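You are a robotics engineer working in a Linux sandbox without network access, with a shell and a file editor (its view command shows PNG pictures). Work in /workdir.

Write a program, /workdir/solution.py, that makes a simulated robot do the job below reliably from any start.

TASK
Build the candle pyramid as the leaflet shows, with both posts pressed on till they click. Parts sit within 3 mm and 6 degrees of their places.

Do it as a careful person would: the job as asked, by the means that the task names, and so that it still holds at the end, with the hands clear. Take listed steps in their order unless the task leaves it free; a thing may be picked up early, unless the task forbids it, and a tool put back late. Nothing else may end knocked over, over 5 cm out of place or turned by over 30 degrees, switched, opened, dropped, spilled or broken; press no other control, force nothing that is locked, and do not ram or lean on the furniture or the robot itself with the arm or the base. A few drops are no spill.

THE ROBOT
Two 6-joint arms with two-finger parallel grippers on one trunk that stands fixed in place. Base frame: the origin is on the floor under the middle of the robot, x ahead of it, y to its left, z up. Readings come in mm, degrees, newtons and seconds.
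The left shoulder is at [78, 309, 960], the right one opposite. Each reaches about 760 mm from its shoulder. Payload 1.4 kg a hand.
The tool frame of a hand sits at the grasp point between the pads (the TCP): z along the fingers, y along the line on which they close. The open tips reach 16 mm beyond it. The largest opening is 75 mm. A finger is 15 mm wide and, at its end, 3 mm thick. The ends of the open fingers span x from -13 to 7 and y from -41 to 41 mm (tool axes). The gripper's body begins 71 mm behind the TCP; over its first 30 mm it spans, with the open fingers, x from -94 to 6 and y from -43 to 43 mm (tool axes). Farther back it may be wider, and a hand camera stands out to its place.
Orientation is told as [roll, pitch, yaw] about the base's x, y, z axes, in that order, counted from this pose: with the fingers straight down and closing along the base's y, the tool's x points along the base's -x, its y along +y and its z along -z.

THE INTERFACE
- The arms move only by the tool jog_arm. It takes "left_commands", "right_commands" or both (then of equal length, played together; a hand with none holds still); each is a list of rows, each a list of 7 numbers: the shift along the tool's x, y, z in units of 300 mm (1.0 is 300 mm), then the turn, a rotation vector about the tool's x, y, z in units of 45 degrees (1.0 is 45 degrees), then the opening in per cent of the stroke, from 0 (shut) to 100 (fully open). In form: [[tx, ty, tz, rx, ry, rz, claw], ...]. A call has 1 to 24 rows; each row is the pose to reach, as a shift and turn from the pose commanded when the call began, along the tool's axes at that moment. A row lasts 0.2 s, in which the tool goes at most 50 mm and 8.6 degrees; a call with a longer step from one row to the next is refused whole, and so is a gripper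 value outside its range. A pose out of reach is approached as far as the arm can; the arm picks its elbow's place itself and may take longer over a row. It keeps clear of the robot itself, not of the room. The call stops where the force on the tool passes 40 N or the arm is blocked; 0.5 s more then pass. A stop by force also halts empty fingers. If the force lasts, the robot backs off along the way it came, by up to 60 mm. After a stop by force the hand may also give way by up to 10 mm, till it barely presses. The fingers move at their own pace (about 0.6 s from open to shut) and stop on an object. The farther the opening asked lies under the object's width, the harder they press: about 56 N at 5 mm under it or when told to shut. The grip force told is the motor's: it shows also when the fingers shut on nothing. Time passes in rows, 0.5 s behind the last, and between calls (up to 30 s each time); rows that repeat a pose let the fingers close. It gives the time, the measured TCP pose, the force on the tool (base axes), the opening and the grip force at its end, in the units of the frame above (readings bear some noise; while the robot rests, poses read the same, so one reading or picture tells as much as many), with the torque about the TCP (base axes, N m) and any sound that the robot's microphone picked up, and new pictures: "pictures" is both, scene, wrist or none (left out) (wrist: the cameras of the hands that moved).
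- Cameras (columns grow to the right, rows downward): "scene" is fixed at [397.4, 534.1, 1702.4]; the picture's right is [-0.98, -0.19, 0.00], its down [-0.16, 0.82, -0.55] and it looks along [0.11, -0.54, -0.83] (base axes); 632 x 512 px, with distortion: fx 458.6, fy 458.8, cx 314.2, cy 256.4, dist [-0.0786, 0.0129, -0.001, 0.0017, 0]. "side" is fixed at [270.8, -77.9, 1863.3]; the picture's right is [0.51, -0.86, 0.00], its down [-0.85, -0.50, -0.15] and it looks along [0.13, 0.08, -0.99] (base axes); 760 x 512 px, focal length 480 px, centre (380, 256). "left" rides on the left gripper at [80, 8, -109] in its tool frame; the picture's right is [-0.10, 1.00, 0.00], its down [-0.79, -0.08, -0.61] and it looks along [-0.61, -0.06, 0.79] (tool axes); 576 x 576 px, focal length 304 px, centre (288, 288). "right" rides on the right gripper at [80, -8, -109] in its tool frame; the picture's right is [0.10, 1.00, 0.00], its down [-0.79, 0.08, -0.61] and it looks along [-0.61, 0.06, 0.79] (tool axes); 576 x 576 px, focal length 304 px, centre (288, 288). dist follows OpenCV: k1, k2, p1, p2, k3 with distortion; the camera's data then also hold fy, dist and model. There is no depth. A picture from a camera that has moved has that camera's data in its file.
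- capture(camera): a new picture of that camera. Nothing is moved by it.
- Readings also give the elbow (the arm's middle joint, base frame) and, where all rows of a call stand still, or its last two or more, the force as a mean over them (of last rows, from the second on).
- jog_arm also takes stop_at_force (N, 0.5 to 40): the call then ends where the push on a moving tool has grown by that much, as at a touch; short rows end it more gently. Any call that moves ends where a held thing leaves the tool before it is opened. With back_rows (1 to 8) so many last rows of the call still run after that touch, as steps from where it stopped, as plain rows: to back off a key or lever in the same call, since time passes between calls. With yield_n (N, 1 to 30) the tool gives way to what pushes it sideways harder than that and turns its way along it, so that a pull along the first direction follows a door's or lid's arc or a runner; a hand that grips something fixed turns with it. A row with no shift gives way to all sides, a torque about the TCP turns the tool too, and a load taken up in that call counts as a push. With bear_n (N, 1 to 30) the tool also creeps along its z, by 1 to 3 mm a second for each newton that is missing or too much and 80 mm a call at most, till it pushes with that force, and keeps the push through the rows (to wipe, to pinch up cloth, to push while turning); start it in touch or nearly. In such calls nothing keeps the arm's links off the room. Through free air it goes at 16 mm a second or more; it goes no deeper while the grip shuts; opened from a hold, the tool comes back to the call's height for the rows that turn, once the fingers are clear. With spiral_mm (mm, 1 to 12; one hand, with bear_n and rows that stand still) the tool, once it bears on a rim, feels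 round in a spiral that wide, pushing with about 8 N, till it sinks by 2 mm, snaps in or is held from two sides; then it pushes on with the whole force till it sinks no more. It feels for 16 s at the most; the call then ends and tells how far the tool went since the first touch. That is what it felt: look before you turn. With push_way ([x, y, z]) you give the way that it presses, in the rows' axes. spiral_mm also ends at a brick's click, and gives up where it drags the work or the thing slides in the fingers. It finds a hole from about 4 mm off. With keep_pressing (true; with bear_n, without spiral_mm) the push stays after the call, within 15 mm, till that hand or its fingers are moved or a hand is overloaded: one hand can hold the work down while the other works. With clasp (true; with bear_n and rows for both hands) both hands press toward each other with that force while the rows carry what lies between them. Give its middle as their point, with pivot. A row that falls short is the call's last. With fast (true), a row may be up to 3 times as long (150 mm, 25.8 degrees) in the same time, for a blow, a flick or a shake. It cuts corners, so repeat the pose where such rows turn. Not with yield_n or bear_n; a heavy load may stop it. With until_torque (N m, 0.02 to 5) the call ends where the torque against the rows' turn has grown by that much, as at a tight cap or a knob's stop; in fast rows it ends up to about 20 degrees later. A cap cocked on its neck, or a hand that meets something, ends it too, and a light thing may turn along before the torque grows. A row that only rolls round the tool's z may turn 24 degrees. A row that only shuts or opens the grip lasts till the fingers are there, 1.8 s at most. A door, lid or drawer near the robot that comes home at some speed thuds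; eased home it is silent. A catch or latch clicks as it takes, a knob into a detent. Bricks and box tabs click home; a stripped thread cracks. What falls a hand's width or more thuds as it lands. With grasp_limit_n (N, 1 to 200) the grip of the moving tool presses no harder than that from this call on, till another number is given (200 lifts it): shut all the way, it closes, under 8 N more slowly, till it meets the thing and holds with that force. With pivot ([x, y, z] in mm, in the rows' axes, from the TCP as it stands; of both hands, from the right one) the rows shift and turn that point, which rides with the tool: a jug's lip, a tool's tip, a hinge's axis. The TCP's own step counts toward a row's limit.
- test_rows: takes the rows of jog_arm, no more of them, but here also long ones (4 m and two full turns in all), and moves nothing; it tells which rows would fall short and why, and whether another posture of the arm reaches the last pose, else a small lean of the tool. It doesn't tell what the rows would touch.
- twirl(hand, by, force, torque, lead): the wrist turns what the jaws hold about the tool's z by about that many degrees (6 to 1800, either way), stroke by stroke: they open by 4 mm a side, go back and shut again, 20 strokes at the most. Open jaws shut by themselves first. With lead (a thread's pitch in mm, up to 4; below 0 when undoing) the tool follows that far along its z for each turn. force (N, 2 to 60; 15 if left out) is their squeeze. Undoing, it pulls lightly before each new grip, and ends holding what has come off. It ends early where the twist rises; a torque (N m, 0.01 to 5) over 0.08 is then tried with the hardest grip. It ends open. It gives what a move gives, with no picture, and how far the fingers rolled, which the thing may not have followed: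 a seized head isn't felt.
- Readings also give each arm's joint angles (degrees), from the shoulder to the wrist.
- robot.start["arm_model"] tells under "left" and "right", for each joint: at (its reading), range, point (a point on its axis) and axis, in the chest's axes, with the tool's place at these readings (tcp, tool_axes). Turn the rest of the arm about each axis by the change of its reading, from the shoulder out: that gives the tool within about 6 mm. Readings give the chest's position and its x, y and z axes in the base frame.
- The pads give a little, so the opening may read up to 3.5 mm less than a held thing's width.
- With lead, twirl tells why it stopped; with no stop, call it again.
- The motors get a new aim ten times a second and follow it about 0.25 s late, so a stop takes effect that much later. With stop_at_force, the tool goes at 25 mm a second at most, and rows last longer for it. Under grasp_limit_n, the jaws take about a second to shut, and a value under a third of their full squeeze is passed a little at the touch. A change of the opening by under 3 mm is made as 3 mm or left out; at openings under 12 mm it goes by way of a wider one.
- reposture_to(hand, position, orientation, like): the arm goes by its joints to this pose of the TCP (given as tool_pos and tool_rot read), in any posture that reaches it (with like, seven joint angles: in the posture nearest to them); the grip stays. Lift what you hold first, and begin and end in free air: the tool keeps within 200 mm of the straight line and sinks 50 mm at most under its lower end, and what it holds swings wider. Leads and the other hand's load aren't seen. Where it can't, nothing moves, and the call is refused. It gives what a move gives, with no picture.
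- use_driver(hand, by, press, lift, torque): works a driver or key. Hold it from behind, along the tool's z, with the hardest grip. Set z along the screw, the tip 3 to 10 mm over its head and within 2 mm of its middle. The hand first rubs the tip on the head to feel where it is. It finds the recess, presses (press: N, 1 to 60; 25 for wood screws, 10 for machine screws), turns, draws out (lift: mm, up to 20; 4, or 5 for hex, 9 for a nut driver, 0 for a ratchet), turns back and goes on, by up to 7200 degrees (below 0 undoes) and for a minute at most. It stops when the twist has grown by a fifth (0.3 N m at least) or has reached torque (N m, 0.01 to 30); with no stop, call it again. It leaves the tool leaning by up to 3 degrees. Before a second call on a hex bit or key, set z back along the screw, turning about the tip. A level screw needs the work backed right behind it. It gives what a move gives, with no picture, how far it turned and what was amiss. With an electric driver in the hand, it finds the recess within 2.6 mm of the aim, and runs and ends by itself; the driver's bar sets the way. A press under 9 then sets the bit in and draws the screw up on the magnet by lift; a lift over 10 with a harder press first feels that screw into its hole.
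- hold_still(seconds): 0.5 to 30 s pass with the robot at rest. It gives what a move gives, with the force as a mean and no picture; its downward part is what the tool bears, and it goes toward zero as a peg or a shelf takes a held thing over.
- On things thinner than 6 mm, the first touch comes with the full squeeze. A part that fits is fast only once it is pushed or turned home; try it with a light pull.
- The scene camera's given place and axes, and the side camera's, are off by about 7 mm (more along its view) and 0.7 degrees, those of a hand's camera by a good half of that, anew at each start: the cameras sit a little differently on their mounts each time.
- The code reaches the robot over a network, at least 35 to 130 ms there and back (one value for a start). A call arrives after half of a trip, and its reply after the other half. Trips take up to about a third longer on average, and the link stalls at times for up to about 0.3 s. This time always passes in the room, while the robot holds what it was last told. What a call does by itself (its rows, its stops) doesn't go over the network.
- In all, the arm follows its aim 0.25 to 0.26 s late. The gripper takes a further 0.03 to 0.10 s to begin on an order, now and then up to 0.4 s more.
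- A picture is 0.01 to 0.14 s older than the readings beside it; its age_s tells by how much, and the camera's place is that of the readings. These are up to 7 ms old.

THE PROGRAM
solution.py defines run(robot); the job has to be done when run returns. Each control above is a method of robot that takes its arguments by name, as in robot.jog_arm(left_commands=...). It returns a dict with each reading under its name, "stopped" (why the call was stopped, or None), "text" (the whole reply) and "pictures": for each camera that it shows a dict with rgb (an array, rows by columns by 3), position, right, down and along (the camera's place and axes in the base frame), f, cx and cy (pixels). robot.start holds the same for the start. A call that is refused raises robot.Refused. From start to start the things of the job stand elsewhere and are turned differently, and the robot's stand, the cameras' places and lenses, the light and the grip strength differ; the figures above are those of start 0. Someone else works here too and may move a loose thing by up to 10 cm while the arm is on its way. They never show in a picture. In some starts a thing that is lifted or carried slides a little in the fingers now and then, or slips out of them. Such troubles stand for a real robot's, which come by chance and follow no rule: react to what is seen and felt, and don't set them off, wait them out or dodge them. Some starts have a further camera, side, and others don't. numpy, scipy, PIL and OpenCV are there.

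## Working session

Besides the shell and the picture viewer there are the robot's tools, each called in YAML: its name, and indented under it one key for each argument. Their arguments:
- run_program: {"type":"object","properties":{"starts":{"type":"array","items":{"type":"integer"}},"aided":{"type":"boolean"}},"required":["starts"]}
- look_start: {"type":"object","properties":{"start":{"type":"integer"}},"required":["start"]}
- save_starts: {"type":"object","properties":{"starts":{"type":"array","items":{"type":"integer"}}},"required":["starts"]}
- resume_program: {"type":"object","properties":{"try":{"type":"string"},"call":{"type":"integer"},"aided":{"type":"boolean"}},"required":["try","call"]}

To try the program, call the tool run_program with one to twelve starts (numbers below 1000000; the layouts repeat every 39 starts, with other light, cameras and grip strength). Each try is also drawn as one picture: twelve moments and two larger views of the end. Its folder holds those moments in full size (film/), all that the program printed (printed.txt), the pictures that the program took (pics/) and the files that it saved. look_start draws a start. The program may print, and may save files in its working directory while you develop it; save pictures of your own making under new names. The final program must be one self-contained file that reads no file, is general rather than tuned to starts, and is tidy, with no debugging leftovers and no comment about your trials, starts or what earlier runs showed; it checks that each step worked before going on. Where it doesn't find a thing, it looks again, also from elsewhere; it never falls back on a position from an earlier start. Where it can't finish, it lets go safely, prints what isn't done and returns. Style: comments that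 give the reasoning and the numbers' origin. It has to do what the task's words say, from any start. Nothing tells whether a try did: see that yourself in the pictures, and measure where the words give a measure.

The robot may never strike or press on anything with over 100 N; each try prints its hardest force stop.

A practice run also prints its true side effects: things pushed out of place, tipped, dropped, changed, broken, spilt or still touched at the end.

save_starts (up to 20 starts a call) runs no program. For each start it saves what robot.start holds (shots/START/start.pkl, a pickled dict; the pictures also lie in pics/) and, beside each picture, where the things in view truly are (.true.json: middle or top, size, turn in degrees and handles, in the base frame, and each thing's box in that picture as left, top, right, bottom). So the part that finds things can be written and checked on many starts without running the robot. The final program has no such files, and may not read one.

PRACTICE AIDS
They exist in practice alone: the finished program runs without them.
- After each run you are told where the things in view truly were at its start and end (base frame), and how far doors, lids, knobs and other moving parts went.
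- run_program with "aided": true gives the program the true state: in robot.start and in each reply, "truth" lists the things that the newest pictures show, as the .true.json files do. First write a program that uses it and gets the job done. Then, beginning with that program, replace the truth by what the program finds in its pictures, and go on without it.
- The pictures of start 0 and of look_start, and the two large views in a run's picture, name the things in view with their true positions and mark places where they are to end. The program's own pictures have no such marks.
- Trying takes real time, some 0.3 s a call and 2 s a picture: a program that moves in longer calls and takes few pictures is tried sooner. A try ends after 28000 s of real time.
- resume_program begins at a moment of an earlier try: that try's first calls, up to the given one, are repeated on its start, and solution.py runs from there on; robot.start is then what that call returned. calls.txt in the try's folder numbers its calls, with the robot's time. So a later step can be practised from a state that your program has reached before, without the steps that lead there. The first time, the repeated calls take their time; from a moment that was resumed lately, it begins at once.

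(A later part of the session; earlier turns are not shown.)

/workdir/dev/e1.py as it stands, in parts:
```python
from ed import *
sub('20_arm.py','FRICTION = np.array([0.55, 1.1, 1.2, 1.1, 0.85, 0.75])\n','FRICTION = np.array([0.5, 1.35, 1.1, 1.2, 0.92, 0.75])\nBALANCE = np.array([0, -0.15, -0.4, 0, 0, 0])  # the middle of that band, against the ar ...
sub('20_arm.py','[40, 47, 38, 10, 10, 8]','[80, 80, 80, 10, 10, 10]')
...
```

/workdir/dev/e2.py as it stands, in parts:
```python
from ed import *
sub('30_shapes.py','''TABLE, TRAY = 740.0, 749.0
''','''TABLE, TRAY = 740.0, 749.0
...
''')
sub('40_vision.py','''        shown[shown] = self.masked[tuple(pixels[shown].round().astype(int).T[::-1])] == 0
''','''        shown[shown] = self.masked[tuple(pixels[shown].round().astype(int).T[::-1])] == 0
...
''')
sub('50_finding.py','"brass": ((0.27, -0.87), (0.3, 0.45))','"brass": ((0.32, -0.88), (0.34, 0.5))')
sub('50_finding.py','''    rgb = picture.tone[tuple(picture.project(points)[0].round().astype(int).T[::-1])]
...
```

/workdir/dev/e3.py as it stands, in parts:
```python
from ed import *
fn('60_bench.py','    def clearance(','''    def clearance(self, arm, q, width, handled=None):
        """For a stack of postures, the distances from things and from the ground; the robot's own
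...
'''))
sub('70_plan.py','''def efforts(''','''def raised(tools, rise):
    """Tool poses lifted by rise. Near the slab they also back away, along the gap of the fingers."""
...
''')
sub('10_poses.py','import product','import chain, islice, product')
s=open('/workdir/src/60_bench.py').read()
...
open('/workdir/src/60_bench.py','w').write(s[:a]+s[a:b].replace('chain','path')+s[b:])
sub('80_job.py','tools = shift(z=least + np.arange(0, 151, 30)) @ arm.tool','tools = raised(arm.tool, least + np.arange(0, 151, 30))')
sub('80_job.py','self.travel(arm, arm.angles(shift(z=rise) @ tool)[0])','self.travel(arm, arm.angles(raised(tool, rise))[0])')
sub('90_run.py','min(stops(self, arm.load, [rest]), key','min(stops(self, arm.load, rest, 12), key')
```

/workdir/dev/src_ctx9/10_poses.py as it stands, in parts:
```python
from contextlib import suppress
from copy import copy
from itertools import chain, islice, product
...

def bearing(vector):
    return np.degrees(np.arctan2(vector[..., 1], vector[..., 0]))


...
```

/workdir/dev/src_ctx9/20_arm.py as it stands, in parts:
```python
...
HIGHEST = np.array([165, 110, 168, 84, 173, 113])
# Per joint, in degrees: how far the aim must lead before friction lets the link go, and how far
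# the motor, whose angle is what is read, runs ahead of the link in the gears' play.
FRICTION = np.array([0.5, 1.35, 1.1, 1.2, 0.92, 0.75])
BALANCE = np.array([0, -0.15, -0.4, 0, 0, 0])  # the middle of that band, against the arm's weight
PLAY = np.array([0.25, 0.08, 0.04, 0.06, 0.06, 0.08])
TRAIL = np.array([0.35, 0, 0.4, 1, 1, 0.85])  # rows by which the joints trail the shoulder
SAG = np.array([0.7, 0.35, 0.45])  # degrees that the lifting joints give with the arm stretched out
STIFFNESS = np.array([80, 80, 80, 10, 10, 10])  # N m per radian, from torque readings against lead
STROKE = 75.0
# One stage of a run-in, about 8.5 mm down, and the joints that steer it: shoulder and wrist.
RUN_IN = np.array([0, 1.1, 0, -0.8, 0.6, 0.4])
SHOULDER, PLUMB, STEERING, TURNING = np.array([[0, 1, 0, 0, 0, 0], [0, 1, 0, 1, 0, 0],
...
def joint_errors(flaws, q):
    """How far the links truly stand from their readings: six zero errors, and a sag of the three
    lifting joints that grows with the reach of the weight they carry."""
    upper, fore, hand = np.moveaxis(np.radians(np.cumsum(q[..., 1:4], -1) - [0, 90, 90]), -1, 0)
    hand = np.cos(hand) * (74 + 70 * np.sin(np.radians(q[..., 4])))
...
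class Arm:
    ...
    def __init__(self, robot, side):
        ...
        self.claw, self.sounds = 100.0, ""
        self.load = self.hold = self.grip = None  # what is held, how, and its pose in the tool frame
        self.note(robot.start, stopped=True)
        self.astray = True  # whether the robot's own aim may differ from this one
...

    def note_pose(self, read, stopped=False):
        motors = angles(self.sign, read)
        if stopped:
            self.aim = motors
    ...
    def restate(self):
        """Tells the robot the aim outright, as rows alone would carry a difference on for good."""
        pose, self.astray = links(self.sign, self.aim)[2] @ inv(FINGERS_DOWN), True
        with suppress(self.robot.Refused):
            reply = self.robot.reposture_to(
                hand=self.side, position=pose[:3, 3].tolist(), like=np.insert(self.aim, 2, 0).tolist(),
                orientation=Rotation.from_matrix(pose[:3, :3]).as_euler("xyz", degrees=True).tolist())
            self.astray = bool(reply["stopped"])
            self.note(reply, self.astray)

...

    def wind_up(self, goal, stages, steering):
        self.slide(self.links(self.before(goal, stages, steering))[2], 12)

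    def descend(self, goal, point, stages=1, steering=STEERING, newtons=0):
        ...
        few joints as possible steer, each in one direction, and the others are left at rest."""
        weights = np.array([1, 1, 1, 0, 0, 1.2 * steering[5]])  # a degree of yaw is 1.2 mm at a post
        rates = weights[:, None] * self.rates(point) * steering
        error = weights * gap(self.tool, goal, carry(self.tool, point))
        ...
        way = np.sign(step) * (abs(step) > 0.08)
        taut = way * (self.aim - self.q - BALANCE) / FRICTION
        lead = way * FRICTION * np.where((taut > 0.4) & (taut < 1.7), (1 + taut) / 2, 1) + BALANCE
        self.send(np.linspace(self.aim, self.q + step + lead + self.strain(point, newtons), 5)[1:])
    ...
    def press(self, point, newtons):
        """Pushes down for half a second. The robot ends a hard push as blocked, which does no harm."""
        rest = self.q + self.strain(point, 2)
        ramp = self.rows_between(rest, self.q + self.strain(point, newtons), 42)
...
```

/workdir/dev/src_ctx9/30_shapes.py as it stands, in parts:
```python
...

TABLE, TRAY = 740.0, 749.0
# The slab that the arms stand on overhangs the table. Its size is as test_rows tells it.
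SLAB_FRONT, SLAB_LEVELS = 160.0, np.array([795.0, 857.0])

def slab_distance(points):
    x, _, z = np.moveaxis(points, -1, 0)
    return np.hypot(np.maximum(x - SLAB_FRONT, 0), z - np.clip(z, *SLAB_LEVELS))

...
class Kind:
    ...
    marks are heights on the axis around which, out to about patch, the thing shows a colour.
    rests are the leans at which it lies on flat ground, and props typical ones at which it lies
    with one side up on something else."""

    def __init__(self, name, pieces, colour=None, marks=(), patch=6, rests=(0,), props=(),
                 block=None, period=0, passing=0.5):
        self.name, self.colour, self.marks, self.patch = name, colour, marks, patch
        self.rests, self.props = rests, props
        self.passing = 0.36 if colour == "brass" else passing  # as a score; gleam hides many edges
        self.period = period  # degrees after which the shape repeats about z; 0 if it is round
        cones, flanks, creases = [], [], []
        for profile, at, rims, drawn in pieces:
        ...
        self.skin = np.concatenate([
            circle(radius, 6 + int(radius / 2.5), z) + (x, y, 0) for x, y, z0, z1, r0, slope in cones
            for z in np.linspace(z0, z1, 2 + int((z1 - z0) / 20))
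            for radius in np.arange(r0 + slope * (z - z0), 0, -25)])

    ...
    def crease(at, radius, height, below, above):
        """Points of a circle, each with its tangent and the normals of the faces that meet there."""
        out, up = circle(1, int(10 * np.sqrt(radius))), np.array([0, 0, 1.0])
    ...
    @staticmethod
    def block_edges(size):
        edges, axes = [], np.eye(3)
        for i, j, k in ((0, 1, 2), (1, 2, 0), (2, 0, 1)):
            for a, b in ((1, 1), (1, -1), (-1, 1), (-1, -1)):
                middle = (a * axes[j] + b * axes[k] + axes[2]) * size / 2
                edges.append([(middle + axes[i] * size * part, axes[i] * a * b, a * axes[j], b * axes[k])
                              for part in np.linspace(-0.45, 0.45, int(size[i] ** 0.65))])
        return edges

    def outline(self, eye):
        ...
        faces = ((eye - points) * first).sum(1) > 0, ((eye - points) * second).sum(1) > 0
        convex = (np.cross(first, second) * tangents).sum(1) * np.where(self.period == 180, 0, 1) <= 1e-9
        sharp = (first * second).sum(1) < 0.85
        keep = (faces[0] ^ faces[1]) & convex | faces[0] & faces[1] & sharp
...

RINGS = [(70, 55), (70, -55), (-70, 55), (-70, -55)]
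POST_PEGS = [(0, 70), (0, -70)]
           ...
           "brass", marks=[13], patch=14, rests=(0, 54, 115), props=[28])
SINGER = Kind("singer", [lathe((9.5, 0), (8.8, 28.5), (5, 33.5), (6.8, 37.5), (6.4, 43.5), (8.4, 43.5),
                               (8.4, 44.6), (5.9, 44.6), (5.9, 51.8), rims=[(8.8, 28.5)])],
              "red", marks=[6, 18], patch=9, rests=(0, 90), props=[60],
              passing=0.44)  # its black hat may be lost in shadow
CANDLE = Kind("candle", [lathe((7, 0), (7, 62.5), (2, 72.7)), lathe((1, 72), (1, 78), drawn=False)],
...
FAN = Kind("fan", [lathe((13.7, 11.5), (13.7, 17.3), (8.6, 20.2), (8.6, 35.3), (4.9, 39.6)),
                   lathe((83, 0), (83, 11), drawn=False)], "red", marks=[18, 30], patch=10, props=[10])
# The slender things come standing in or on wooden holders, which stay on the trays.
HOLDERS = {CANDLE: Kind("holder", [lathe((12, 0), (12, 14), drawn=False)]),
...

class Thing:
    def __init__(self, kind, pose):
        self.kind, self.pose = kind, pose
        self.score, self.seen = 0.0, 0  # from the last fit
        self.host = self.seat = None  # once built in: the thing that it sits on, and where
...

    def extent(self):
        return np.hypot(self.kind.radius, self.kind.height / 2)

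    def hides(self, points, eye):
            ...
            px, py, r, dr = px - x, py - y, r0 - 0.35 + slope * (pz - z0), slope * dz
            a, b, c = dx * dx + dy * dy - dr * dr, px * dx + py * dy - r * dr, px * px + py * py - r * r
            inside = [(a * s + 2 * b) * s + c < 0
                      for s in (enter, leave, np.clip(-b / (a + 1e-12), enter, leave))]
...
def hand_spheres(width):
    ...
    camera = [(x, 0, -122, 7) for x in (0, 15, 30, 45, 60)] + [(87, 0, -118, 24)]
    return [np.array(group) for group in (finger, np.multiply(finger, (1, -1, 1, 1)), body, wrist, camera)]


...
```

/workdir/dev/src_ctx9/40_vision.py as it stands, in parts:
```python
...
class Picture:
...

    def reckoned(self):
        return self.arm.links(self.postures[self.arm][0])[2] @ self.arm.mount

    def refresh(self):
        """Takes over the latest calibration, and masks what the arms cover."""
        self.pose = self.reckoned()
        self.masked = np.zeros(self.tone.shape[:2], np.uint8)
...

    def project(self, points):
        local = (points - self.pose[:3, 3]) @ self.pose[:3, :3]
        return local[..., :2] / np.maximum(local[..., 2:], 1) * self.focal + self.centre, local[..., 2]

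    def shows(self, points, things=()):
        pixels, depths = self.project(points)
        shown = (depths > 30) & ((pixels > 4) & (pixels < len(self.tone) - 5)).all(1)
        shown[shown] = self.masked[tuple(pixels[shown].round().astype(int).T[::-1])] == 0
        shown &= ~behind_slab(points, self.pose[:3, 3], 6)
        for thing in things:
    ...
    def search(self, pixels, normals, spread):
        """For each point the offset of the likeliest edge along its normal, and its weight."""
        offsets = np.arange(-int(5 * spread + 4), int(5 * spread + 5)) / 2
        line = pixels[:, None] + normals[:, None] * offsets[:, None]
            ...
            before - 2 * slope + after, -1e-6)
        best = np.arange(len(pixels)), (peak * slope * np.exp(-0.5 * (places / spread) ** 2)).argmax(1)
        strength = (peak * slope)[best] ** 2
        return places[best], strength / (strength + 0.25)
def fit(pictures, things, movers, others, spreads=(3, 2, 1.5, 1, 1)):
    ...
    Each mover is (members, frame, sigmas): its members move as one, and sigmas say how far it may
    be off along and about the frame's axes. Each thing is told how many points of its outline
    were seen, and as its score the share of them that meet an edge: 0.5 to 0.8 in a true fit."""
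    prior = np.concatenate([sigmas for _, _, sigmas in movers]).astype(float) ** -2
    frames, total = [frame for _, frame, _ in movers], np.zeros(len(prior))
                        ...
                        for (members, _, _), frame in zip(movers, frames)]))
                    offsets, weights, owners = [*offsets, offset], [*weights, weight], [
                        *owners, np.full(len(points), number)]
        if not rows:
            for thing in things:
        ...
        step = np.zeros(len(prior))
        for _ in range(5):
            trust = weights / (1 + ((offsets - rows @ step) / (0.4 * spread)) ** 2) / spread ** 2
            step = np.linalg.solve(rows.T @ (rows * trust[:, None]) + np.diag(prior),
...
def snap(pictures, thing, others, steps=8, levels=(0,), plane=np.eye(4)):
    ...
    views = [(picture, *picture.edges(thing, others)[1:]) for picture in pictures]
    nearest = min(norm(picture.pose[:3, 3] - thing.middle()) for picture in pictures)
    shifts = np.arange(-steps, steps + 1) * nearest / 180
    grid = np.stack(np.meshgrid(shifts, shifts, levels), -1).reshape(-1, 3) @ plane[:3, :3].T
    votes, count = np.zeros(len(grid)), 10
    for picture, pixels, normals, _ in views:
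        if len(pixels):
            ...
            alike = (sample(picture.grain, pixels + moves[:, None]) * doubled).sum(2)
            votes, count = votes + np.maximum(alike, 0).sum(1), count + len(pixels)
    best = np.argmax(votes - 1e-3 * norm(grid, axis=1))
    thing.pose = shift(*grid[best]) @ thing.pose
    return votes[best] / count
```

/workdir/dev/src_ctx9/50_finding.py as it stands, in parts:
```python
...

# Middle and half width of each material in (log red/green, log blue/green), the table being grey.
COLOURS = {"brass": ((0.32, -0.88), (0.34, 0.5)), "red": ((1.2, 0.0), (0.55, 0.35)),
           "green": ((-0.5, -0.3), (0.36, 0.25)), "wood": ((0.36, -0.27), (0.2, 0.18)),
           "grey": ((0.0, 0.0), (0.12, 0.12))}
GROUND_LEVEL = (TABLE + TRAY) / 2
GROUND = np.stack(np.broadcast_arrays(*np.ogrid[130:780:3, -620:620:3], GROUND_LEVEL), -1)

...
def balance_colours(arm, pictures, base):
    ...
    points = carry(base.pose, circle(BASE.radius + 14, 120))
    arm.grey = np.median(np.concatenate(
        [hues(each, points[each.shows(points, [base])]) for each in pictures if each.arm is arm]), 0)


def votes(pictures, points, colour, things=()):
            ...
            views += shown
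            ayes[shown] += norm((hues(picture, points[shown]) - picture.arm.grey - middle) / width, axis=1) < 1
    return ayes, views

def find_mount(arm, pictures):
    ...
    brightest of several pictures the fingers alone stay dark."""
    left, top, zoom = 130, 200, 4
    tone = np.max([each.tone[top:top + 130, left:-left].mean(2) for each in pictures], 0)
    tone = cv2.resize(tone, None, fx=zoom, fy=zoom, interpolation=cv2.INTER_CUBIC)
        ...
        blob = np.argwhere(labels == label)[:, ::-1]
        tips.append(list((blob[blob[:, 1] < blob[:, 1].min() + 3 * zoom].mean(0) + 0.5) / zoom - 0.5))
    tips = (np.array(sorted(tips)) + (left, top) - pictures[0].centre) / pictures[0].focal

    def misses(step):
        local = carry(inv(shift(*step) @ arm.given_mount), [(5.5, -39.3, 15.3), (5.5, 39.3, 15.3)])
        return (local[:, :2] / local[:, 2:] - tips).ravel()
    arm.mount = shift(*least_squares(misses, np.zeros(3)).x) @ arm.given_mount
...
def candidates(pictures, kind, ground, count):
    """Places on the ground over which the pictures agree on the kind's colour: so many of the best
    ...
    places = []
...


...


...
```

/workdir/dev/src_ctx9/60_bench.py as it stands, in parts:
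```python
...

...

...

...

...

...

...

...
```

```bash
cd /workdir; cp -r src dev/src_ctx12a; cd dev; cat > /tmp/e.py <<'EOF'
from ed import *
f='10_poses.py'
sub(f,'from contextlib import suppress\n','''"""Builds the candle pyramid in the leaflet's order: cups, turntable, singers, candles, posts,
cross bar, spindle and fan.

The arms are soft and read some mm and degrees wrong, while the seats leave about a mm of play.
So nothing is done by the readings alone:
- The hand cameras survey the table. Their views of the base calibrate the arms. The parts are
  found by colour, and confirmed by fitting their outlines to the edges in the pictures.
- For each seat a planner picks the part, the arm and the hold. A part that lies on its side, or
  that no one hold brings to its seat, is put down and taken anew on the way.
- The part is lowered into its seat while the other hand's camera watches from the side. Part and
  seat are fitted in the same pictures, so the arms' errors drop out.
- Each step is checked. Whatever goes amiss raises a Hitch; the table is then looked over again,
  and the work goes on from what is seen.
"""
from contextlib import suppress
''')
sub(f,'''def bearing(vector):
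''','''def bearing(vector):
    """A vector's direction in the level plane."""
''')

f='20_arm.py'
sub(f,'''# Per joint, in degrees: how far the aim must lead before friction lets the link go, and how far
# the motor, whose angle is what is read, runs ahead of the link in the gears' play.
FRICTION = np.array([0.5, 1.35, 1.1, 1.2, 0.92, 0.75])
BALANCE = np.array([0, -0.15, -0.4, 0, 0, 0])  # the middle of that band, against the arm's weight
PLAY = np.array([0.25, 0.08, 0.04, 0.06, 0.06, 0.08])
''','''# Per joint, in degrees, measured by moving it slowly to and fro: how far the aim must lead before
# friction lets the link go, the middle of that band against the arm's weight, and how far the
# motor, whose angle is what is read, runs ahead of the link in the gears' play.
FRICTION = np.array([0.5, 1.35, 1.1, 1.2, 0.92, 0.75])
BALANCE = np.array([0, -0.15, -0.4, 0, 0, 0])
PLAY = np.array([0.25, 0.08, 0.04, 0.06, 0.06, 0.08])
''')
sub(f,'''STROKE = 75.0
# One stage of a run-in, about 8.5 mm down, and the joints that steer it: shoulder and wrist.
''','''STROKE = 75.0  # the gripper's largest opening
# One stage of a run-in, about 8.5 mm down, and four sets of joints that may steer it: the shoulder
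# alone, and with one, two or three joints of the wrist.
''')
sub(f,'''    lifting joints that grows with the reach of the weight they carry."""
''','''    lifting joints that grows with the reach of the weight they carry. The reaches are weighted
    by the links' rough masses, and scaled to about 1 with the arm stretched out."""
''')
sub(f,'''        self.load = self.hold = self.grip = None  # what is held, how, and its pose in the tool frame
''','''        self.load = self.hold = self.grip = None  # what is held, how, and its pose in the hand
''')
sub(f,'''    def note_pose(self, read, stopped=False):
''','''    def note_pose(self, read, stopped=False):
        """A motor that is pulled by its aim has taken up the play on that side."""
''')
sub(f,'''        pose, self.astray = links(self.sign, self.aim)[2] @ inv(FINGERS_DOWN), True
        with suppress(self.robot.Refused):
            reply = self.robot.reposture_to(
                hand=self.side, position=pose[:3, 3].tolist(), like=np.insert(self.aim, 2, 0).tolist(),
                orientation=Rotation.from_matrix(pose[:3, :3]).as_euler("xyz", degrees=True).tolist())
''','''        pose, self.astray = links(self.sign, self.aim)[2] @ inv(FINGERS_DOWN), True
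        orientation = Rotation.from_matrix(pose[:3, :3]).as_euler("xyz", degrees=True)
        with suppress(self.robot.Refused):
            reply = self.robot.reposture_to(
                hand=self.side, position=pose[:3, 3].tolist(), orientation=orientation.tolist(),
                like=np.insert(self.aim, 2, 0).tolist())  # the third of seven joints is a dummy
''')
sub(f,'''    def wind_up(self, goal, stages, steering):
''','''    def wind_up(self, goal, stages, steering):
        """Goes to that posture."""
''')
sub(f,'''        weights = np.array([1, 1, 1, 0, 0, 1.2 * steering[5]])  # a degree of yaw is 1.2 mm at a post
''','''        # Yaw matters for the bar alone, where a degree is 1.2 mm at the posts.
        weights = np.array([1, 1, 1, 0, 0, 1.2 * steering[5]])
''')
sub(f,'''        taut = way * (self.aim - self.q - BALANCE) / FRICTION
''','''        # A joint that is under way shows its true friction, which is blended with the usual one.
        taut = way * (self.aim - self.q - BALANCE) / FRICTION
''')
sub(f,'''        """Pushes down for half a second. The robot ends a hard push as blocked, which does no harm."""
''','''        """Pushes down for half a second. The robot may end a hard push as blocked; whether it was
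        enough is for the caller to hear."""
''')

f='30_shapes.py'
sub(f,'''TABLE, TRAY = 740.0, 749.0
''','''TABLE, TRAY = 740.0, 749.0  # the heights of the table and of the trays on it
''')
sub(f,'''def slab_distance(points):
''','''def slab_distance(points):
    """From points to the slab, which is taken to span the table's whole width."""
''')
sub(f,'''    rests are the leans at which it lies on flat ground, and props typical ones at which it lies
    with one side up on something else."""
''','''    rests are the leans at which it lies on flat ground, and props typical ones at which it lies
    with one side up on something else. block is the size of a box that is a part of the shape.
    period is the turn about z after which the shape repeats, 0 if it is round. passing is the
    score of fit() from which a match is believed."""
''')
sub(f,'''        self.rests, self.props = rests, props
        self.passing = 0.36 if colour == "brass" else passing  # as a score; gleam hides many edges
        self.period = period  # degrees after which the shape repeats about z; 0 if it is round
''','''        self.rests, self.props, self.period = rests, props, period
        self.passing = 0.36 if colour == "brass" else passing  # gleam hides many of its edges
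''')
sub(f,'''            circle(radius, 6 + int(radius / 2.5), z) + (x, y, 0) for x, y, z0, z1, r0, slope in cones
''','''            circle(radius, 6 + int(radius / 2.5), z) + (x, y, 0)
            for x, y, z0, z1, r0, slope in cones
''')
sub(f,'''"""Points of a circle, each with its tangent and the normals of the faces that meet there."""''',
 '''"""Points of a circle, each with its tangent and the normals of the two faces there."""''')
sub(f,'''    def block_edges(size):
''','''    def block_edges(size):
        """The like of crease() for the twelve edges of a box."""
''')
sub(f,'''                edges.append([(middle + axes[i] * size * part, axes[i] * a * b, a * axes[j], b * axes[k])
                              for part in np.linspace(-0.45, 0.45, int(size[i] ** 0.65))])
''','''                directions = axes[i] * a * b, a * axes[j], b * axes[k]
                edges.append([(middle + axes[i] * size * part, *directions)
                              for part in np.linspace(-0.45, 0.45, int(size[i] ** 0.65))])
''')
sub(f,'''        convex = (np.cross(first, second) * tangents).sum(1) * np.where(self.period == 180, 0, 1) <= 1e-9
''','''        # Base and bar, which repeat after half a turn, have no hollow creases worth telling apart.
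        convex = ((np.cross(first, second) * tangents).sum(1) <= 1e-9) | (self.period == 180)
''')
sub(f,'''RINGS = [(70, 55),''','''# The seats for cups and posts on the base, and for the singers on the turntable.
RINGS = [(70, 55),''')
sub(f,'''SINGER = Kind("singer", [lathe((9.5, 0), (8.8, 28.5), (5, 33.5), (6.8, 37.5), (6.4, 43.5), (8.4, 43.5),
                               (8.4, 44.6), (5.9, 44.6), (5.9, 51.8), rims=[(8.8, 28.5)])],
''','''SINGER = Kind("singer", [lathe((9.5, 0), (8.8, 28.5), (5, 33.5), (6.8, 37.5), (6.4, 43.5),
                               (8.4, 43.5), (8.4, 44.6), (5.9, 44.6), (5.9, 51.8),
                               rims=[(8.8, 28.5)])],
''')
sub(f,'''                   lathe((83, 0), (83, 11), drawn=False)], "red", marks=[18, 30], patch=10, props=[10])
''','''                   lathe((83, 0), (83, 11), drawn=False)],  # the disc that its vanes sweep
           "red", marks=[18, 30], patch=10, props=[10])
''')
sub(f,'''class Thing:
''','''class Thing:
    """A thing of some kind, at a pose in the base frame."""

''')
sub(f,'''    def extent(self):
''','''    def extent(self):
        """The radius of a ball about the middle that holds the whole thing."""
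''')
sub(f,'''            a, b, c = dx * dx + dy * dy - dr * dr, px * dx + py * dy - r * dr, px * px + py * py - r * r
''','''            # Inside a cone, this quadratic in the way s along the sight line is negative.
            a, b = dx * dx + dy * dy - dr * dr, px * dx + py * dy - r * dr
            c = px * px + py * py - r * r
''')
sub(f,'''    return [np.array(group) for group in (finger, np.multiply(finger, (1, -1, 1, 1)), body, wrist, camera)]
''','''    mirrored = np.multiply(finger, (1, -1, 1, 1))
    return [np.array(group) for group in (finger, mirrored, body, wrist, camera)]
''')

f='40_vision.py'
sub(f,'''    def reckoned(self):
''','''    def reckoned(self):
        """The camera's pose by the arm's readings and its calibration."""
''')
sub(f,'''        """Takes over the latest calibration, and masks what the arms cover."""
''','''        """Takes over the latest calibration, and masks what the arms cover, with some to spare."""
''')
sub(f,'''    def project(self, points):
        local = (points - self.pose[:3, 3]) @ self.pose[:3, :3]
        return local[..., :2] / np.maximum(local[..., 2:], 1) * self.focal + self.centre, local[..., 2]

    def shows(self, points, things=()):
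''','''    def project(self, points):
        """The points' pixels and depths."""
        local = (points - self.pose[:3, 3]) @ self.pose[:3, :3]
        pixels = local[..., :2] / np.maximum(local[..., 2:], 1) * self.focal + self.centre
        return pixels, local[..., 2]

    def shows(self, points, things=()):
        """Which points are in the picture and not behind the robot or one of some things."""
''')
sub(f,'''        """For each point the offset of the likeliest edge along its normal, and its weight."""
''','''        """For each point the offset of the likeliest edge along its normal, and its weight. The
        search goes in half pixels, out to 2.5 times the expected error, which is spread."""
''')
sub(f,'''        best = np.arange(len(pixels)), (peak * slope * np.exp(-0.5 * (places / spread) ** 2)).argmax(1)
''','''        merits = peak * slope * np.exp(-0.5 * (places / spread) ** 2)
        best = np.arange(len(pixels)), merits.argmax(1)
''')
sub(f,'''    be off along and about the frame's axes. Each thing is told how many points of its outline
    were seen, and as its score the share of them that meet an edge: 0.5 to 0.8 in a true fit."""
''','''    be off along and about the frame's axes. There is one round for each of the spreads (pixels).
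    Each thing is told how many points of its outline were seen, and as its score the share of them
    that meet an edge: 0.5 to 0.8 in a true fit, as some edges lack contrast, and 0.2 by chance."""
''')
sub(f,'''                    offsets, weights, owners = [*offsets, offset], [*weights, weight], [
                        *owners, np.full(len(points), number)]
''','''                    offsets.append(offset)
                    weights.append(weight)
                    owners.append(np.full(len(points), number))
''')
sub(f,'''        for _ in range(5):
''','''        for _ in range(5):  # least squares, in which edges that disagree lose their weight
''')
sub(f,'''    nearest = min(norm(picture.pose[:3, 3] - thing.middle()) for picture in pictures)
    shifts = np.arange(-steps, steps + 1) * nearest / 180
''','''    distance = min(norm(picture.pose[:3, 3] - thing.middle()) for picture in pictures)
    shifts = np.arange(-steps, steps + 1) * distance / 180  # 1.7 pixels, the width of an edge
''')
sub(f,'''    votes, count = np.zeros(len(grid)), 10
''','''    sums, count = np.zeros(len(grid)), 10
''')
sub(f,'''            votes, count = votes + np.maximum(alike, 0).sum(1), count + len(pixels)
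    best = np.argmax(votes - 1e-3 * norm(grid, axis=1))
    thing.pose = shift(*grid[best]) @ thing.pose
    return votes[best] / count''','''            sums, count = sums + np.maximum(alike, 0).sum(1), count + len(pixels)
    best = np.argmax(sums - 1e-3 * norm(grid, axis=1))
    thing.pose = shift(*grid[best]) @ thing.pose
    return sums[best] / count''')

f='50_finding.py'
sub(f,'''# Middle and half width of each material in (log red/green, log blue/green), the table being grey.
''','''# Middle and half width of each material's hue, sampled from pictures of the parts. A hue is (log
# red/green, log blue/green), which shade leaves alone, and is counted from the table's grey.
''')
sub(f,'''GROUND_LEVEL = (TABLE + TRAY) / 2
''','''# The table within the arms' reach as a grid of 3 mm, at a height between its top and the trays'.
GROUND_LEVEL = (TABLE + TRAY) / 2
''')
sub(f,'''    arm.grey = np.median(np.concatenate(
        [hues(each, points[each.shows(points, [base])]) for each in pictures if each.arm is arm]), 0)
''','''    arm.grey = np.median(np.concatenate([hues(each, points[each.shows(points, [base])])
                                         for each in pictures if each.arm is arm]), 0)
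''')
sub(f,'''            ayes[shown] += norm((hues(picture, points[shown]) - picture.arm.grey - middle) / width, axis=1) < 1
''','''            unlike = (hues(picture, points[shown]) - picture.arm.grey - middle) / width
            ayes[shown] += norm(unlike, axis=1) < 1
''')
sub(f,'''    left, top, zoom = 130, 200, 4
''','''    left, top, zoom = 130, 200, 4  # the window in which the tips show, by the camera's given place
''')
sub(f,'''        tips.append(list((blob[blob[:, 1] < blob[:, 1].min() + 3 * zoom].mean(0) + 0.5) / zoom - 0.5))
''','''        end = blob[blob[:, 1] < blob[:, 1].min() + 3 * zoom]
        tips.append(list((end.mean(0) + 0.5) / zoom - 0.5))
''')
sub(f,'''    def misses(step):
        local''','''    def misses(step):
        # Those last three pixels' middles lie about 1.5 mm inside the corners that the task gives.
        local''')
sub(f,'''    for a thing that stands, then those for one that lies flat."""''','''    for a thing that stands, then those for one that lies flat."""''')
sub(f,'''        # A patch of the right size stands out from its surroundings; a cloth of that colour doesn't.
''','''        # A patch of the right size stands out from its surroundings, unlike a cloth of its colour.
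''')
sub(f,'''            thing.score *= min(thing.seen / 350, 1)
''','''            thing.score *= min(thing.seen / 350, 1)  # about half of the points of its outline
''')
sub(f,'''    shares = [ayes.sum() / (views.sum() + 1) / 0.2, 400 / distance, (2 * bare + 4) / (seen + 4) / 0.75]
''','''    shares = [ayes.sum() / (views.sum() + 1) / 0.2, 400 / distance,
              (2 * bare + 4) / (seen + 4) / 0.75]
''')
sub(f,'''    cameras = [([each], each.pose, (1, 1, 0.5, 0.1, 0.1, 0.1)) for each in pictures] * (len(pictures) > 1)
    fit(pictures, [thing], [resting(thing), *cameras], others)
''','''    cameras = [([each], each.pose, (1, 1, 0.5, 0.1, 0.1, 0.1)) for each in pictures]
    fit(pictures, [thing], [resting(thing)] + cameras * (len(pictures) > 1), others)
''')
EOF
PYTHONPATH=. python /tmp/e.py; sed -n 1,60p replay.py
```

```text
"""replay(run, path=None): runs a solution offline on a recorded log. Returns module namespace; FITS holds (call, caller, pictures, things, others)."""
import pickle,glob,cv2,numpy as np,sys,copy,traceback,types,os
from data import sheet
class End(BaseException): pass
def files(L,d):
    if not d: return {}
    C=[i for i,(n,k,r) in enumerate(L) if n=='capture' and k['camera']!='scene' and 'refused' not in r]
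    F=sorted((f for f in glob.glob(d+'/pics/*.png') if f.endswith(('left.png','right.png')) and int(os.path.basename(f).split('_')[0])>0),key=lambda f:int(os.path.basename(f).split('_')[0]))
    assert len(F)>=len(C),(len(F),len(C))
    M=dict(zip(C[::-1],F[::-1]));assert all(f.endswith(L[i][1]['camera']+'.png') for i,f in M.items());return M
class Fake:
    class Refused(Exception): pass
    def __init__(s,L,upto,dir=None,off=0):
        s.dir,s.off=dir,off;s.L=L;s.files=files(L,dir);s.i=0;s.upto=upto;s.start=s.un(L[0][2]);s.log=[0];s.hook=None
    def un(s,r):
        r=dict(r)
        if r.get('pictures'): r['pictures']={k:dict(v,rgb=cv2.imdecode(v['rgb'],1) if v['rgb'] is not None else np.ascontiguousarray(cv2.imread(s.files[s.i])[...,::-1])) for k,v in r['pictures'].items()}
        return r
    def __getattr__(s,n):
        def f(**kw):
            s.i+=1;s.log.append(0)
            if s.i>=len(s.L) or s.i>s.upto: raise End('end of log')
            if s.L[s.i][0]!=n: raise End(f'diverged at {s.i}: {n} vs {s.L[s.i][0]}')
            if 'refused' in s.L[s.i][2]: raise s.Refused(s.L[s.i][2]['refused'])
            return s.un(s.L[s.i][2])
        return f
def folder(run): return sorted(glob.glob(f'/workdir/runs/{run}*'),key=len)[0]
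def replay(run,path=None,upto=1e9,prep=None,callers=('track','locate','seat','put_down')):
    d=folder(run);L=pickle.load(open(d+'/log.pkl','rb'));M=types.ModuleType('m')
    path=path or (d+'/solution.py' if os.path.exists(d+'/solution.py') else '/workdir/solution.py')
    exec(compile(open(path).read(),path,'exec'),M.__dict__);M.L=L;M.R=R=Fake(L,upto);M.FITS=[];f0=M.fit
    M.save_state=lambda *a,**k:None
    def fit(pictures,things,movers,others,*a,**k):
        r=f0(pictures,things,movers,others,*a,**k);c=sys._getframe(1).f_code.co_name
        if callers is None or c in callers: M.FITS.append((R.i,c,[copy.copy(p) for p in pictures],[copy.copy(t) for t in things],[copy.copy(t) for t in others if t not in things]))
        return r
    M.fit=fit
    if prep: prep(M)
    try: M._run(R)
    except End as e: print(e)
    except Exception: print(traceback.format_exc()[-700:])
    return M
def draw(M,p,things,others,around=None,size=300,pad=25):
    im=np.ascontiguousarray((p.rgb if hasattr(p,'rgb') else np.clip((p.tone/1e3)**2-4,0,255).astype(np.uint8))[...,::-1]);uv=[p.edges(t,things+others)[1] for t in things]
    if around is None: lo,w=np.zeros(2),576
    else:
        u=p.project(M.carry(around.pose,around.kind.skin) if hasattr(around,'kind') else around)[0]
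        lo,hi=u.min(0)-pad,u.max(0)+pad;w=(hi-lo).max();lo=(lo+hi)/2-w/2
    k=size/w;im=cv2.warpAffine(im,np.array([[k,0,-k*lo[0]],[0,k,-k*lo[1]]]),(size,size),flags=cv2.INTER_CUBIC)
    for n,u in enumerate(uv):
        for x in np.clip((u-lo)*k,-99,3000): cv2.circle(im,(int(x[0]*8),int(x[1]*8)),7,(255,255,0) if n==len(uv)-1 else (0,255,0),-1,cv2.LINE_AA,3)
    return np.ascontiguousarray(im[::-1,::-1])
def show(M,fits,path='/workdir/v/x.png',cols=6,size=260,pad=25,whole=False,around=None):
    ims=[]
    for i,c,P,T,O in fits:
        for p in P:
            im=draw(M,p,T,O,None if whole else around(T) if around else T[-1],size,pad);cv2.putText(im,f'{i} {c[:4]} {T[-1].score:.2f}',(3,14),0,.45,(255,255,255),1,cv2.LINE_AA);ims.append(im)
    sheet(ims,cols,path)
```

```bash
cd /workdir/dev; cat > /tmp/e.py <<'EOF'
from ed import *
f='60_bench.py'
sub(f,'''# Large things come first, as they hide the small ones.
''','''# How many there are of each part. Large things come first, as they hide the small ones.
''')
sub(f,'''PARKED = np.array([-20.0, -22, 112, 62, 90, 0])
''','''PARKED = np.array([-20.0, -22, 112, 62, 90, 0])  # drawn back, with the hand high and outward
''')
sub(f,'''        upper = elbow + ((60, 300 * arm.sign, 960) - elbow) * [[0.2], [0.4], [0.6]]
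''','''        upper = elbow + ((60, 300 * arm.sign, 960) - elbow) * [[0.2], [0.4], [0.6]]  # the upper arm
''')
sub(f,'''class Bench:
    def __init__''','''class Bench:
    """Knows the things and the ground, and moves the arms among them."""

    def __init__''')
sub(f,'''        self.floor, self.room = np.full(GROUND.shape[:2], TRAY), np.zeros(GROUND.shape[:2])
''','''        # Maps of the ground's height, and of how far around each place it is flat and bare.
        self.floor, self.room = np.full(GROUND.shape[:2], TRAY), np.zeros(GROUND.shape[:2])
''')
sub(f,'''        self.tours, self.vacated = 0, []  # the places from which things have gone
''','''        self.tours = 0  # how often the table has been looked over
        self.vacated = []  # the places from which things have gone
''')
sub(f,'''    def look(self, arm):
''','''    def look(self, arm):
        """Takes a picture. Its camera's place also tells where the arm has come to rest."""
''')
sub(f,'''        room = np.minimum((np.minimum(np.minimum(slab, shoulders), y - self.wall) - radii).min(1), 30)
''','''        fixed = np.minimum(np.minimum(slab, shoulders), y - self.wall) - radii
        room = np.minimum(fixed.min(1), 30)  # more than that is of no interest
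''')
sub(f,'''        lifted, allowed = arm.angles(shift(z=np.array([[15, 35, 60, 100, 150, 210]]).T) @ tools)
''','''        # The chain may pass straight over its ends, or through their postures drawn back.
        lifted, allowed = arm.angles(shift(z=np.array([[15, 35, 60, 100, 150, 210]]).T) @ tools)
''')
sub(f,'''        costs, checked = lengths + 80, set()
''','''        costs, checked = lengths + 80, set()  # each corner means a stop, which takes time
''')
sub(f,'''    def travel(self, arm, goal, rest=3):
''','''    def travel(self, arm, goal, rest=3):
        """Goes to a posture at three quarters of the top speed, and lets the arm settle."""
''')
sub(f,'''        # Behind the kit stands the leaflet, which leans back by 30 degrees.
        allowed &= (carry(tools, [(0, 0, 0), (-94, 0, -85)]) @ (1, 0, -0.58) < self.back - 0.58 * TABLE).all(1)
''','''        # Behind the kit stands the leaflet, which leans back by 30 degrees, a slope of 0.58.
        foremost = carry(tools, [(0, 0, 0), (-94, 0, -85)])  # the fingers and the body's corner
        allowed &= (foremost @ (1, 0, -0.58) < self.back - 0.58 * TABLE).all(1)
''')
sub(f,'''        ranges = norm(eyes - target, axis=1)
        merits = (1.05 - hidden.reshape(len(q), len(points)).mean(1)) / ranges
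        if beside is not None:
            merits *= 0.1 + norm(np.cross(eyes - target, beside - target), axis=1) / ranges / norm(beside - target)
        q = q[np.argsort(-merits * (1 - norm(q - arm.q, axis=1) / 1500))]
''','''        distances = norm(eyes - target, axis=1)
        merits = (1.05 - hidden.reshape(len(q), len(points)).mean(1)) / distances
        if beside is not None:
            across = norm(np.cross(eyes - target, beside - target), axis=1)
            merits *= 0.1 + across / distances / norm(beside - target)
        q = q[np.argsort(-merits * (1 - norm(q - arm.q, axis=1) / 1500))]  # a short way is a bonus
''')
sub(f,'''        self.back = max(thing.middle()[0] + thing.kind.radius for thing in self.things)

    def find_parts(self, pictures, doubt, mercy=0):
''','''        self.back = max(thing.middle()[0] + thing.kind.radius for thing in self.things)

    def find_parts(self, pictures, doubt, mercy=0):
        """Searches for all that is missing. Close looks keep over what has not been found yet."""
''')
sub(f,'''                if match.score > passing + 2 * doubt and lean(match.pose) < 10 and vacant(match.middle()):
''','''                if is_plain(match, 2 * doubt) and vacant(match.middle()):
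''')
sub(f,'''        doubtful = [match for match in matches if match.score < passing + doubt or lean(match.pose) > 10]
''','''        doubtful = [match for match in matches if not is_plain(match, doubt)]
''')
sub(f,'''        def accept(match):
''','''        def is_plain(match, spare):
            return match.score > passing + spare and lean(match.pose) < 10

        def accept(match):
''')
fn(f,'    def map_floor(','''    def map_floor(self, pictures):
        """Tells trays from table by colour; hidden ground is taken to be like the nearest seen."""
        def solid(mask, size):
            return cv2.morphologyEx(np.uint8(mask), cv2.MORPH_OPEN, np.ones((size, size))) > 0
        shape, shares = GROUND.shape[:2], []
        for colour, height in (("grey", TABLE), ("wood", TRAY)):
            points = GROUND.reshape(-1, 3) + (0, 0, height - GROUND_LEVEL)
            ayes, views = votes(pictures, points, colour, self.things)
            shares.append(cv2.GaussianBlur((ayes / (views + 0.3)).reshape(shape), (0, 0), 0.8))
        table, tray = shares[0] > 0.55, solid(shares[1] > 0.45, 4)
        hidden = cv2.dilate(np.uint8(views.reshape(shape) < 1), np.ones((5, 5))) > 0
        strange = solid(~(table | tray | hidden), 5)
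        tray = tray[tuple(distance_transform_edt(~(table | tray), return_indices=True)[1])]
        self.floor = np.where(cv2.dilate(np.uint8(tray), np.ones((2, 2))), TRAY, TABLE)
        # The room's floor may look like the table, so only the ground among the things is trusted.
        rims = np.concatenate([thing.middle() + circle(thing.kind.radius + 25, 16)
                               for thing in self.things])
        among = cv2.fillConvexPoly(np.zeros(shape, np.uint8),
                                   cv2.convexHull(np.int32(cell(rims)[::-1]).T), 1) > 0
        self.room = 3 * sum(distance_transform_edt(among & ~strange & level)
                            for level in (tray, ~tray))
''')

f='70_plan.py'
sub(f,'''            # Across its width, at some offset along it. Far from the arms that is out of reach; then
            # the fingertips' lower corners pinch its bush, which can be done from any side.
            holds = [hold(*grip, cost + (offset / 60) ** 2, pitch, 90, offset=offset)
                     for *grip, cost in GRIPS[kind] for pitch in pitches for offset in range(-60, 61, 20)]
''','''            # Across its width, at some offset along it. Far from the arms that is out of reach;
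            # then the fingertips' lower corners pinch its bush. That can be done from any side,
            # but the bush is only 4.5 mm high and easily missed.
            holds = [hold(*grip, cost + (offset / 60) ** 2, pitch, 90, offset=offset)
                     for *grip, cost in GRIPS[kind] for pitch in pitches
                     for offset in range(-60, 61, 20)]
''')
sub(f,'''            holds += [hold(kind.height / 2, 10, np.ptp(carry(turn("y", pitch), kind.skin)[:, 0]), 3, pitch, roll=roll)
                      for pitch in (range(54, 115, 12) if kind is CUP else [90]) for roll in (-90, 90)]
''','''            for pitch in range(54, 115, 12) if kind is CUP else [90]:
                width = np.ptp(carry(turn("y", pitch), kind.skin)[:, 0])
                holds += [hold(kind.height / 2, 10, width, 3, pitch, roll=roll) for roll in (-90, 90)]
'''.replace('''holds += [hold(kind.height / 2, 10, width, 3, pitch, roll=roll) for roll in (-90, 90)]''','''holds += [hold(kind.height / 2, 10, width, 3, pitch, 0, roll) for roll in (-90, 90)]'''))
sub(f,'''        pitches = range(-148, 149, 4) if len(kind.rests) > 1 else range(-40, 61, 4)
''','''        # A thing that may lie on its side is also held from the side and from below.
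        pitches = range(-148, 149, 4) if len(kind.rests) > 1 else range(-40, 61, 4)
''')
sub(f,'''"""Tool poses lifted by rise. Near the slab they also back away, along the gap of the fingers."""''',
'''"""Tool poses lifted by rise. Near the slab they also back away, along the fingers' gap."""''')
sub(f,'''    slack = np.min([q - LOWEST, HIGHEST - q, high - LOWEST, HIGHEST - high], 0) / (8, 8, 25, 8, 20, 12)
    costs = 2 * (np.maximum(1 - slack, 0) ** 2).sum(1) + ((q[:, 4] - 90) / 70) ** 2 + (q[:, 5] / 130) ** 2
    costs += ((lean(tools @ FINGERS_DOWN) - 10) / 40) ** 2
''','''    slack = np.min([q - LOWEST, HIGHEST - q, high - LOWEST, HIGHEST - high], 0)
    costs = 2 * shortfall(slack, (8, 8, 25, 8, 20, 12)).sum(1)
    # RUN_IN suits a wrist near its middle, with the fingers pointing down and a little ahead.
    costs += ((q[:, 4] - 90) / 70) ** 2
    costs += (q[:, 5] / 130) ** 2
    costs += ((lean(tools @ FINGERS_DOWN) - 10) / 40) ** 2
''')
sub(f,'''                costs[pick] += 3 * np.maximum(1 - things / 14, 0) ** 2 + np.maximum(1 - ground / 4, 0) ** 2
                # In a tight spot the fingers can open 3 mm less, and a tip may brush the ground.
                costs[pick] += np.where((things < -1.5) | (ground < -3), np.inf, 15 * (things < 2.5))
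''','''                costs[pick] += 3 * shortfall(things, 14) + shortfall(ground, 4)
                # In a tight spot the fingers can open 3 mm less, and a tip may brush the ground.
                blocked = (things < -1.5) | (ground < -3)
                costs[pick] += np.where(blocked, np.inf, 15 * (things < 2.5))
''')
sub(f,'''def pose_costs(''','''def shortfall(room, wanted):
    """A cost that is 0 where there is all the room that is wanted, and 1 where there is none."""
    return np.maximum(1 - room / wanted, 0) ** 2


def pose_costs(''')
sub(f,'''    tried = (tools[..., 2, 2] < -0.17) & ~behind_slab(
''','''    # The fingers have to point 10 degrees or more below level, and the camera has to see the thing.
    tried = (tools[..., 2, 2] < -0.17) & ~behind_slab(
''')
sub(f,'''    places = GROUND[::4, ::4][bench.room[::4, ::4] > (thing.extent() if tilt else thing.kind.radius) + 12]
''','''    needed = (thing.extent() if tilt else thing.kind.radius) + 12
    yaws = range(0, 360, 45) if tilt else range(0, 180, 30) if thing.kind is BAR else [0]
    places = GROUND[::4, ::4][bench.room[::4, ::4] > needed]
''')
sub(f,'''            for yaw in range(0, 360, 45) if tilt else range(0, 180, 30) if thing.kind is BAR else [0]:
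''','''            for yaw in yaws:
''')
sub(f,'''        onward = np.r_[0, np.full(len(poses) - 1, np.inf)]
''','''        # The cost of going on to the goal from each stop, by up to three more moves.
        onward = np.r_[0, np.full(len(poses) - 1, np.inf)]
''')

f='80_job.py'
sub(f,'''FLEX = 0.5  # mm per newton by which a pushing hand reads lower than it is
SQUEEZE = {CANDLE: 18, POST: 200}  # newtons; wax is soft, and a post is pressed on by friction
''','''FLEX = 0.5  # mm per newton by which a pushing hand reads lower than it is
# The grip, in newtons. Wax is soft, and a post is pressed on by the pads' friction alone.
SQUEEZE, USUAL_SQUEEZE = {CANDLE: 18, POST: 200}, 35
''')
sub(f,'SQUEEZE.get(thing.kind, 35)','SQUEEZE.get(thing.kind, USUAL_SQUEEZE)')
sub(f,'''            mapped = np.mean(self.floor[cell(foot + circle(11, 12))] == level)  # 0.5 at a tray's edge
''','''            # The level that the map shows around the foot is the likelier; at a tray's edge neither.
            mapped = np.mean(self.floor[cell(foot + circle(11, 12))] == level)
'''.replace("# The level that the map shows around the foot is the likelier; at a tray's edge neither.","# The level that the map shows around the foot is the likelier one."))
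sub(f,'''    def grasp(self, arm, thing, hold):
''','''    def grasp(self, arm, thing, hold):
        """Comes down on a thing with two looks on the way, and shuts the fingers on it."""
''')
sub(f,'''        if merits[best] < 0.56 or thing.kind is SPINDLE:  # a thin rod fits fairly well one width off
''','''        # The thin spindle fits fairly well even one width off.
        if merits[best] < 0.56 or thing.kind is SPINDLE:
''')
sub(f,'''            trials.sort(key=lambda trial: -snap(pictures, trial, others, 16, plane=pads @ turn("x", 90))
                        + oddness(trial))
''','''            plane = pads @ turn("x", 90)
            trials.sort(key=lambda trial: -snap(pictures, trial, others, 16, plane=plane)
                        + oddness(trial))
''')
sub(f,'''    def move(self, host, pose):
''','''    def move(self, host, pose):
        """Notes a new pose for a thing and its riders."""
''')
sub(f,'''        frame = [thing for thing in self.built() if thing.kind in (BASE, POST, BAR) or thing is host]
''','''        frame = [each for each in self.built() if each.kind in (BASE, POST, BAR) or each is host]
''')
sub(f,'''        self.travel(arm, arm.before(shift(z=depth + 4 + 8 * (thing.kind is SPINDLE)) @ self.aimed, 3.2))
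''','''        height = depth + 4 + 8 * (thing.kind is SPINDLE)  # 3 mm over where Insertion lines it up
        self.travel(arm, arm.before(shift(z=height) @ self.aimed, 3.2))
''')
sub(f,'''        goal = shift(z=-2) @ pose @ inv(arm.grip)
''','''        goal = shift(z=-2) @ pose @ inv(arm.grip)  # a little low, so that it surely touches down
''')
sub(f,'''    def goal(self, height):
''','''    def goal(self, height):
        """The tool's pose with the load right over its seat."""
''')
sub(f,'''    def foot(self):
''','''    def foot(self):
        """The load's lower end, in the tool frame."""
''')
sub(f,'''    def miss(self, height):
''','''    def miss(self, height):
        """How far the foot is off from that goal."""
''')
sub(f,'''    def approach(self, depth):
''','''    def approach(self, depth):
        """Brings the load over its seat, and the watcher to where it sees the seat's mouth."""
''')
sub(f,'''        for newtons in (0, 2, 4, 6):
''','''        # A snug part needs a light push, but not one that has missed the mouth.
        for newtons in (0, 2, 4, 6):
''')
sub(f,'''    def run(self, depth):
''','''    def run(self, depth):
        """Ends with the load in its seat and still held, or with a Hitch."""
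''')

f='90_run.py'
sub(f,'''PATIENCE = 14  # moves and setbacks in a row without a further part built in


class Builder(Handler):
''','''PATIENCE = 14  # moves and setbacks in a row without a further part built in
# A search that is left without any candidate ends in one of numpy's errors.
SETBACKS = Hitch, ValueError, IndexError


class Builder(Handler):
    """Goes through the leaflet's steps, checks them and recovers from setbacks."""

''')
sub(f,'''        pictures, start = nearest(pictures, self.base.middle(), []), self.base.pose
        trials = [Thing(BASE, shift(x, y) @ start) for x, y in product(range(-120, 121, 24), repeat=2)]
        for trial in sorted(trials, key=lambda trial: -snap(pictures, trial, [], 12))[:4] if pictures else []:
''','''        pictures, start = nearest(pictures, self.base.middle(), []), self.base.pose
        shifts = product(range(-120, 121, 24), repeat=2) if pictures else []
        trials = [Thing(BASE, shift(x, y) @ start) for x, y in shifts]
        for trial in sorted(trials, key=lambda trial: -snap(pictures, trial, [], 12))[:4]:
''')
sub(f,'''    def prepare(self):
        for _ in range(3):
            try:
                return self.survey()
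            except Hitch as hitch:
''','''    def prepare(self):
        for _ in range(3):
            try:
                return self.survey()
            except SETBACKS as hitch:
''')
sub(f,'''    def build(self):
''','''    def build(self):
        """Fills the seats one by one. A part that has come out again leaves its seat vacant."""
''')
sub(f,'''            except Hitch as hitch:
                print(f"Looking again''','''            except SETBACKS as hitch:
                print(f"Looking again''')
sub(f,'''                with suppress(Hitch):
                    self.take_stock(''','''                with suppress(*SETBACKS):
                    self.take_stock(''')
fn(f,'    def leave(','''    def set_aside(self, arm):
        """Puts a load down wherever that is easiest."""
        def cost(pose):
            return efforts(self, arm, arm.load, pose, 0, [arm.hold])[0][0]
        for tilt in arm.load.kind.rests:
            with suppress(*SETBACKS):
                if arm.load:
                    self.put_down(arm, min(stops(self, arm.load, tilt, 12), key=cost))

    def leave(self):
        """Puts down what a hand still holds, and takes both arms away."""
        self.withdraw()
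        for arm in sorted(self.arms, key=lambda arm: bool(arm.load)):
            if arm.load:
                self.set_aside(arm)
            with suppress(*SETBACKS):
                self.park(arm)
''')
EOF
PYTHONPATH=. python /tmp/e.py; cd ..; python dev/build.py final; awk 'length>100{print FILENAME": "FNR": "length": "$0}' solution.py; python -m pyflakes solution.py 2>&1 | head; python dev/build.py lib; cd dev; cat > eq.py <<'EOF'
"""eq.py RUN: replays a logged run with the current source and reports the first call whose rows differ"""
from rp import *
import replay
run=sys.argv[1];worst=[0];g=replay.Fake.__getattr__
def ga(s,n):
    f=g(s,n)
    def h(**kw):
        r=f(**kw);o=s.L[s.i][1]
        for k in kw:
            if k.endswith('commands'):
                a,b=np.array(kw[k]),np.array(o.get(k,[0]))
                d=abs(a-b).max() if a.shape==b.shape else 9
                worst[0]=max(worst[0],d)
                if d>2e-3: raise End('rows differ at %d by %g'%(s.i,d))
        return r
    return h
replay.Fake.__getattr__=ga
def prep(M): M.cv2.setNumThreads(1)
M=rp(run,0,int(sys.argv[2]) if sys.argv[2:] else 9999,cur=True,prep=prep,callers=())
print(run,getattr(M,'end',None),worst,[t for t in M.TRACE if '==' in t][-1:])
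print('base outline',len(M.BASE.outline(np.array([250,0,250.]))[0]))
EOF
(timeout 550 python eq.py 040_start308 > /tmp/a.txt 2>&1 & timeout 550 python eq.py 040_start293 > /tmp/b.txt 2>&1; wait); tail -3 /tmp/a.txt /tmp/b.txt
```

```text
2042 lines
python3.13: No module named pyflakestail: option used in invalid context -- 3
```

```bash
cat /tmp/a.txt /tmp/b.txt | tail -20; grep -E " == " /workdir/runs/040_start308/trace.txt | tail -6;  grep -E " == " /workdir/runs/040_start293/trace.txt | tail -6
```

```text
040_start308 rows differ at 270 by 0.00427942 [np.float64(0.00427941574330367)] ['252 == singer call 252']
base outline 845
040_start293 rows differ at 237 by 0.00263676 [np.float64(0.0026367574476807987)] ['225 == turntable call 225']
base outline 845
521 == post call 521
562 == post call 562
605 == bar call 605
641 == spindle call 641
685 == fan call 685
720 == None call 720
533 == post call 533
576 == post call 576
616 == bar call 616
657 == spindle call 657
704 == fan call 704
740 == None call 740
```

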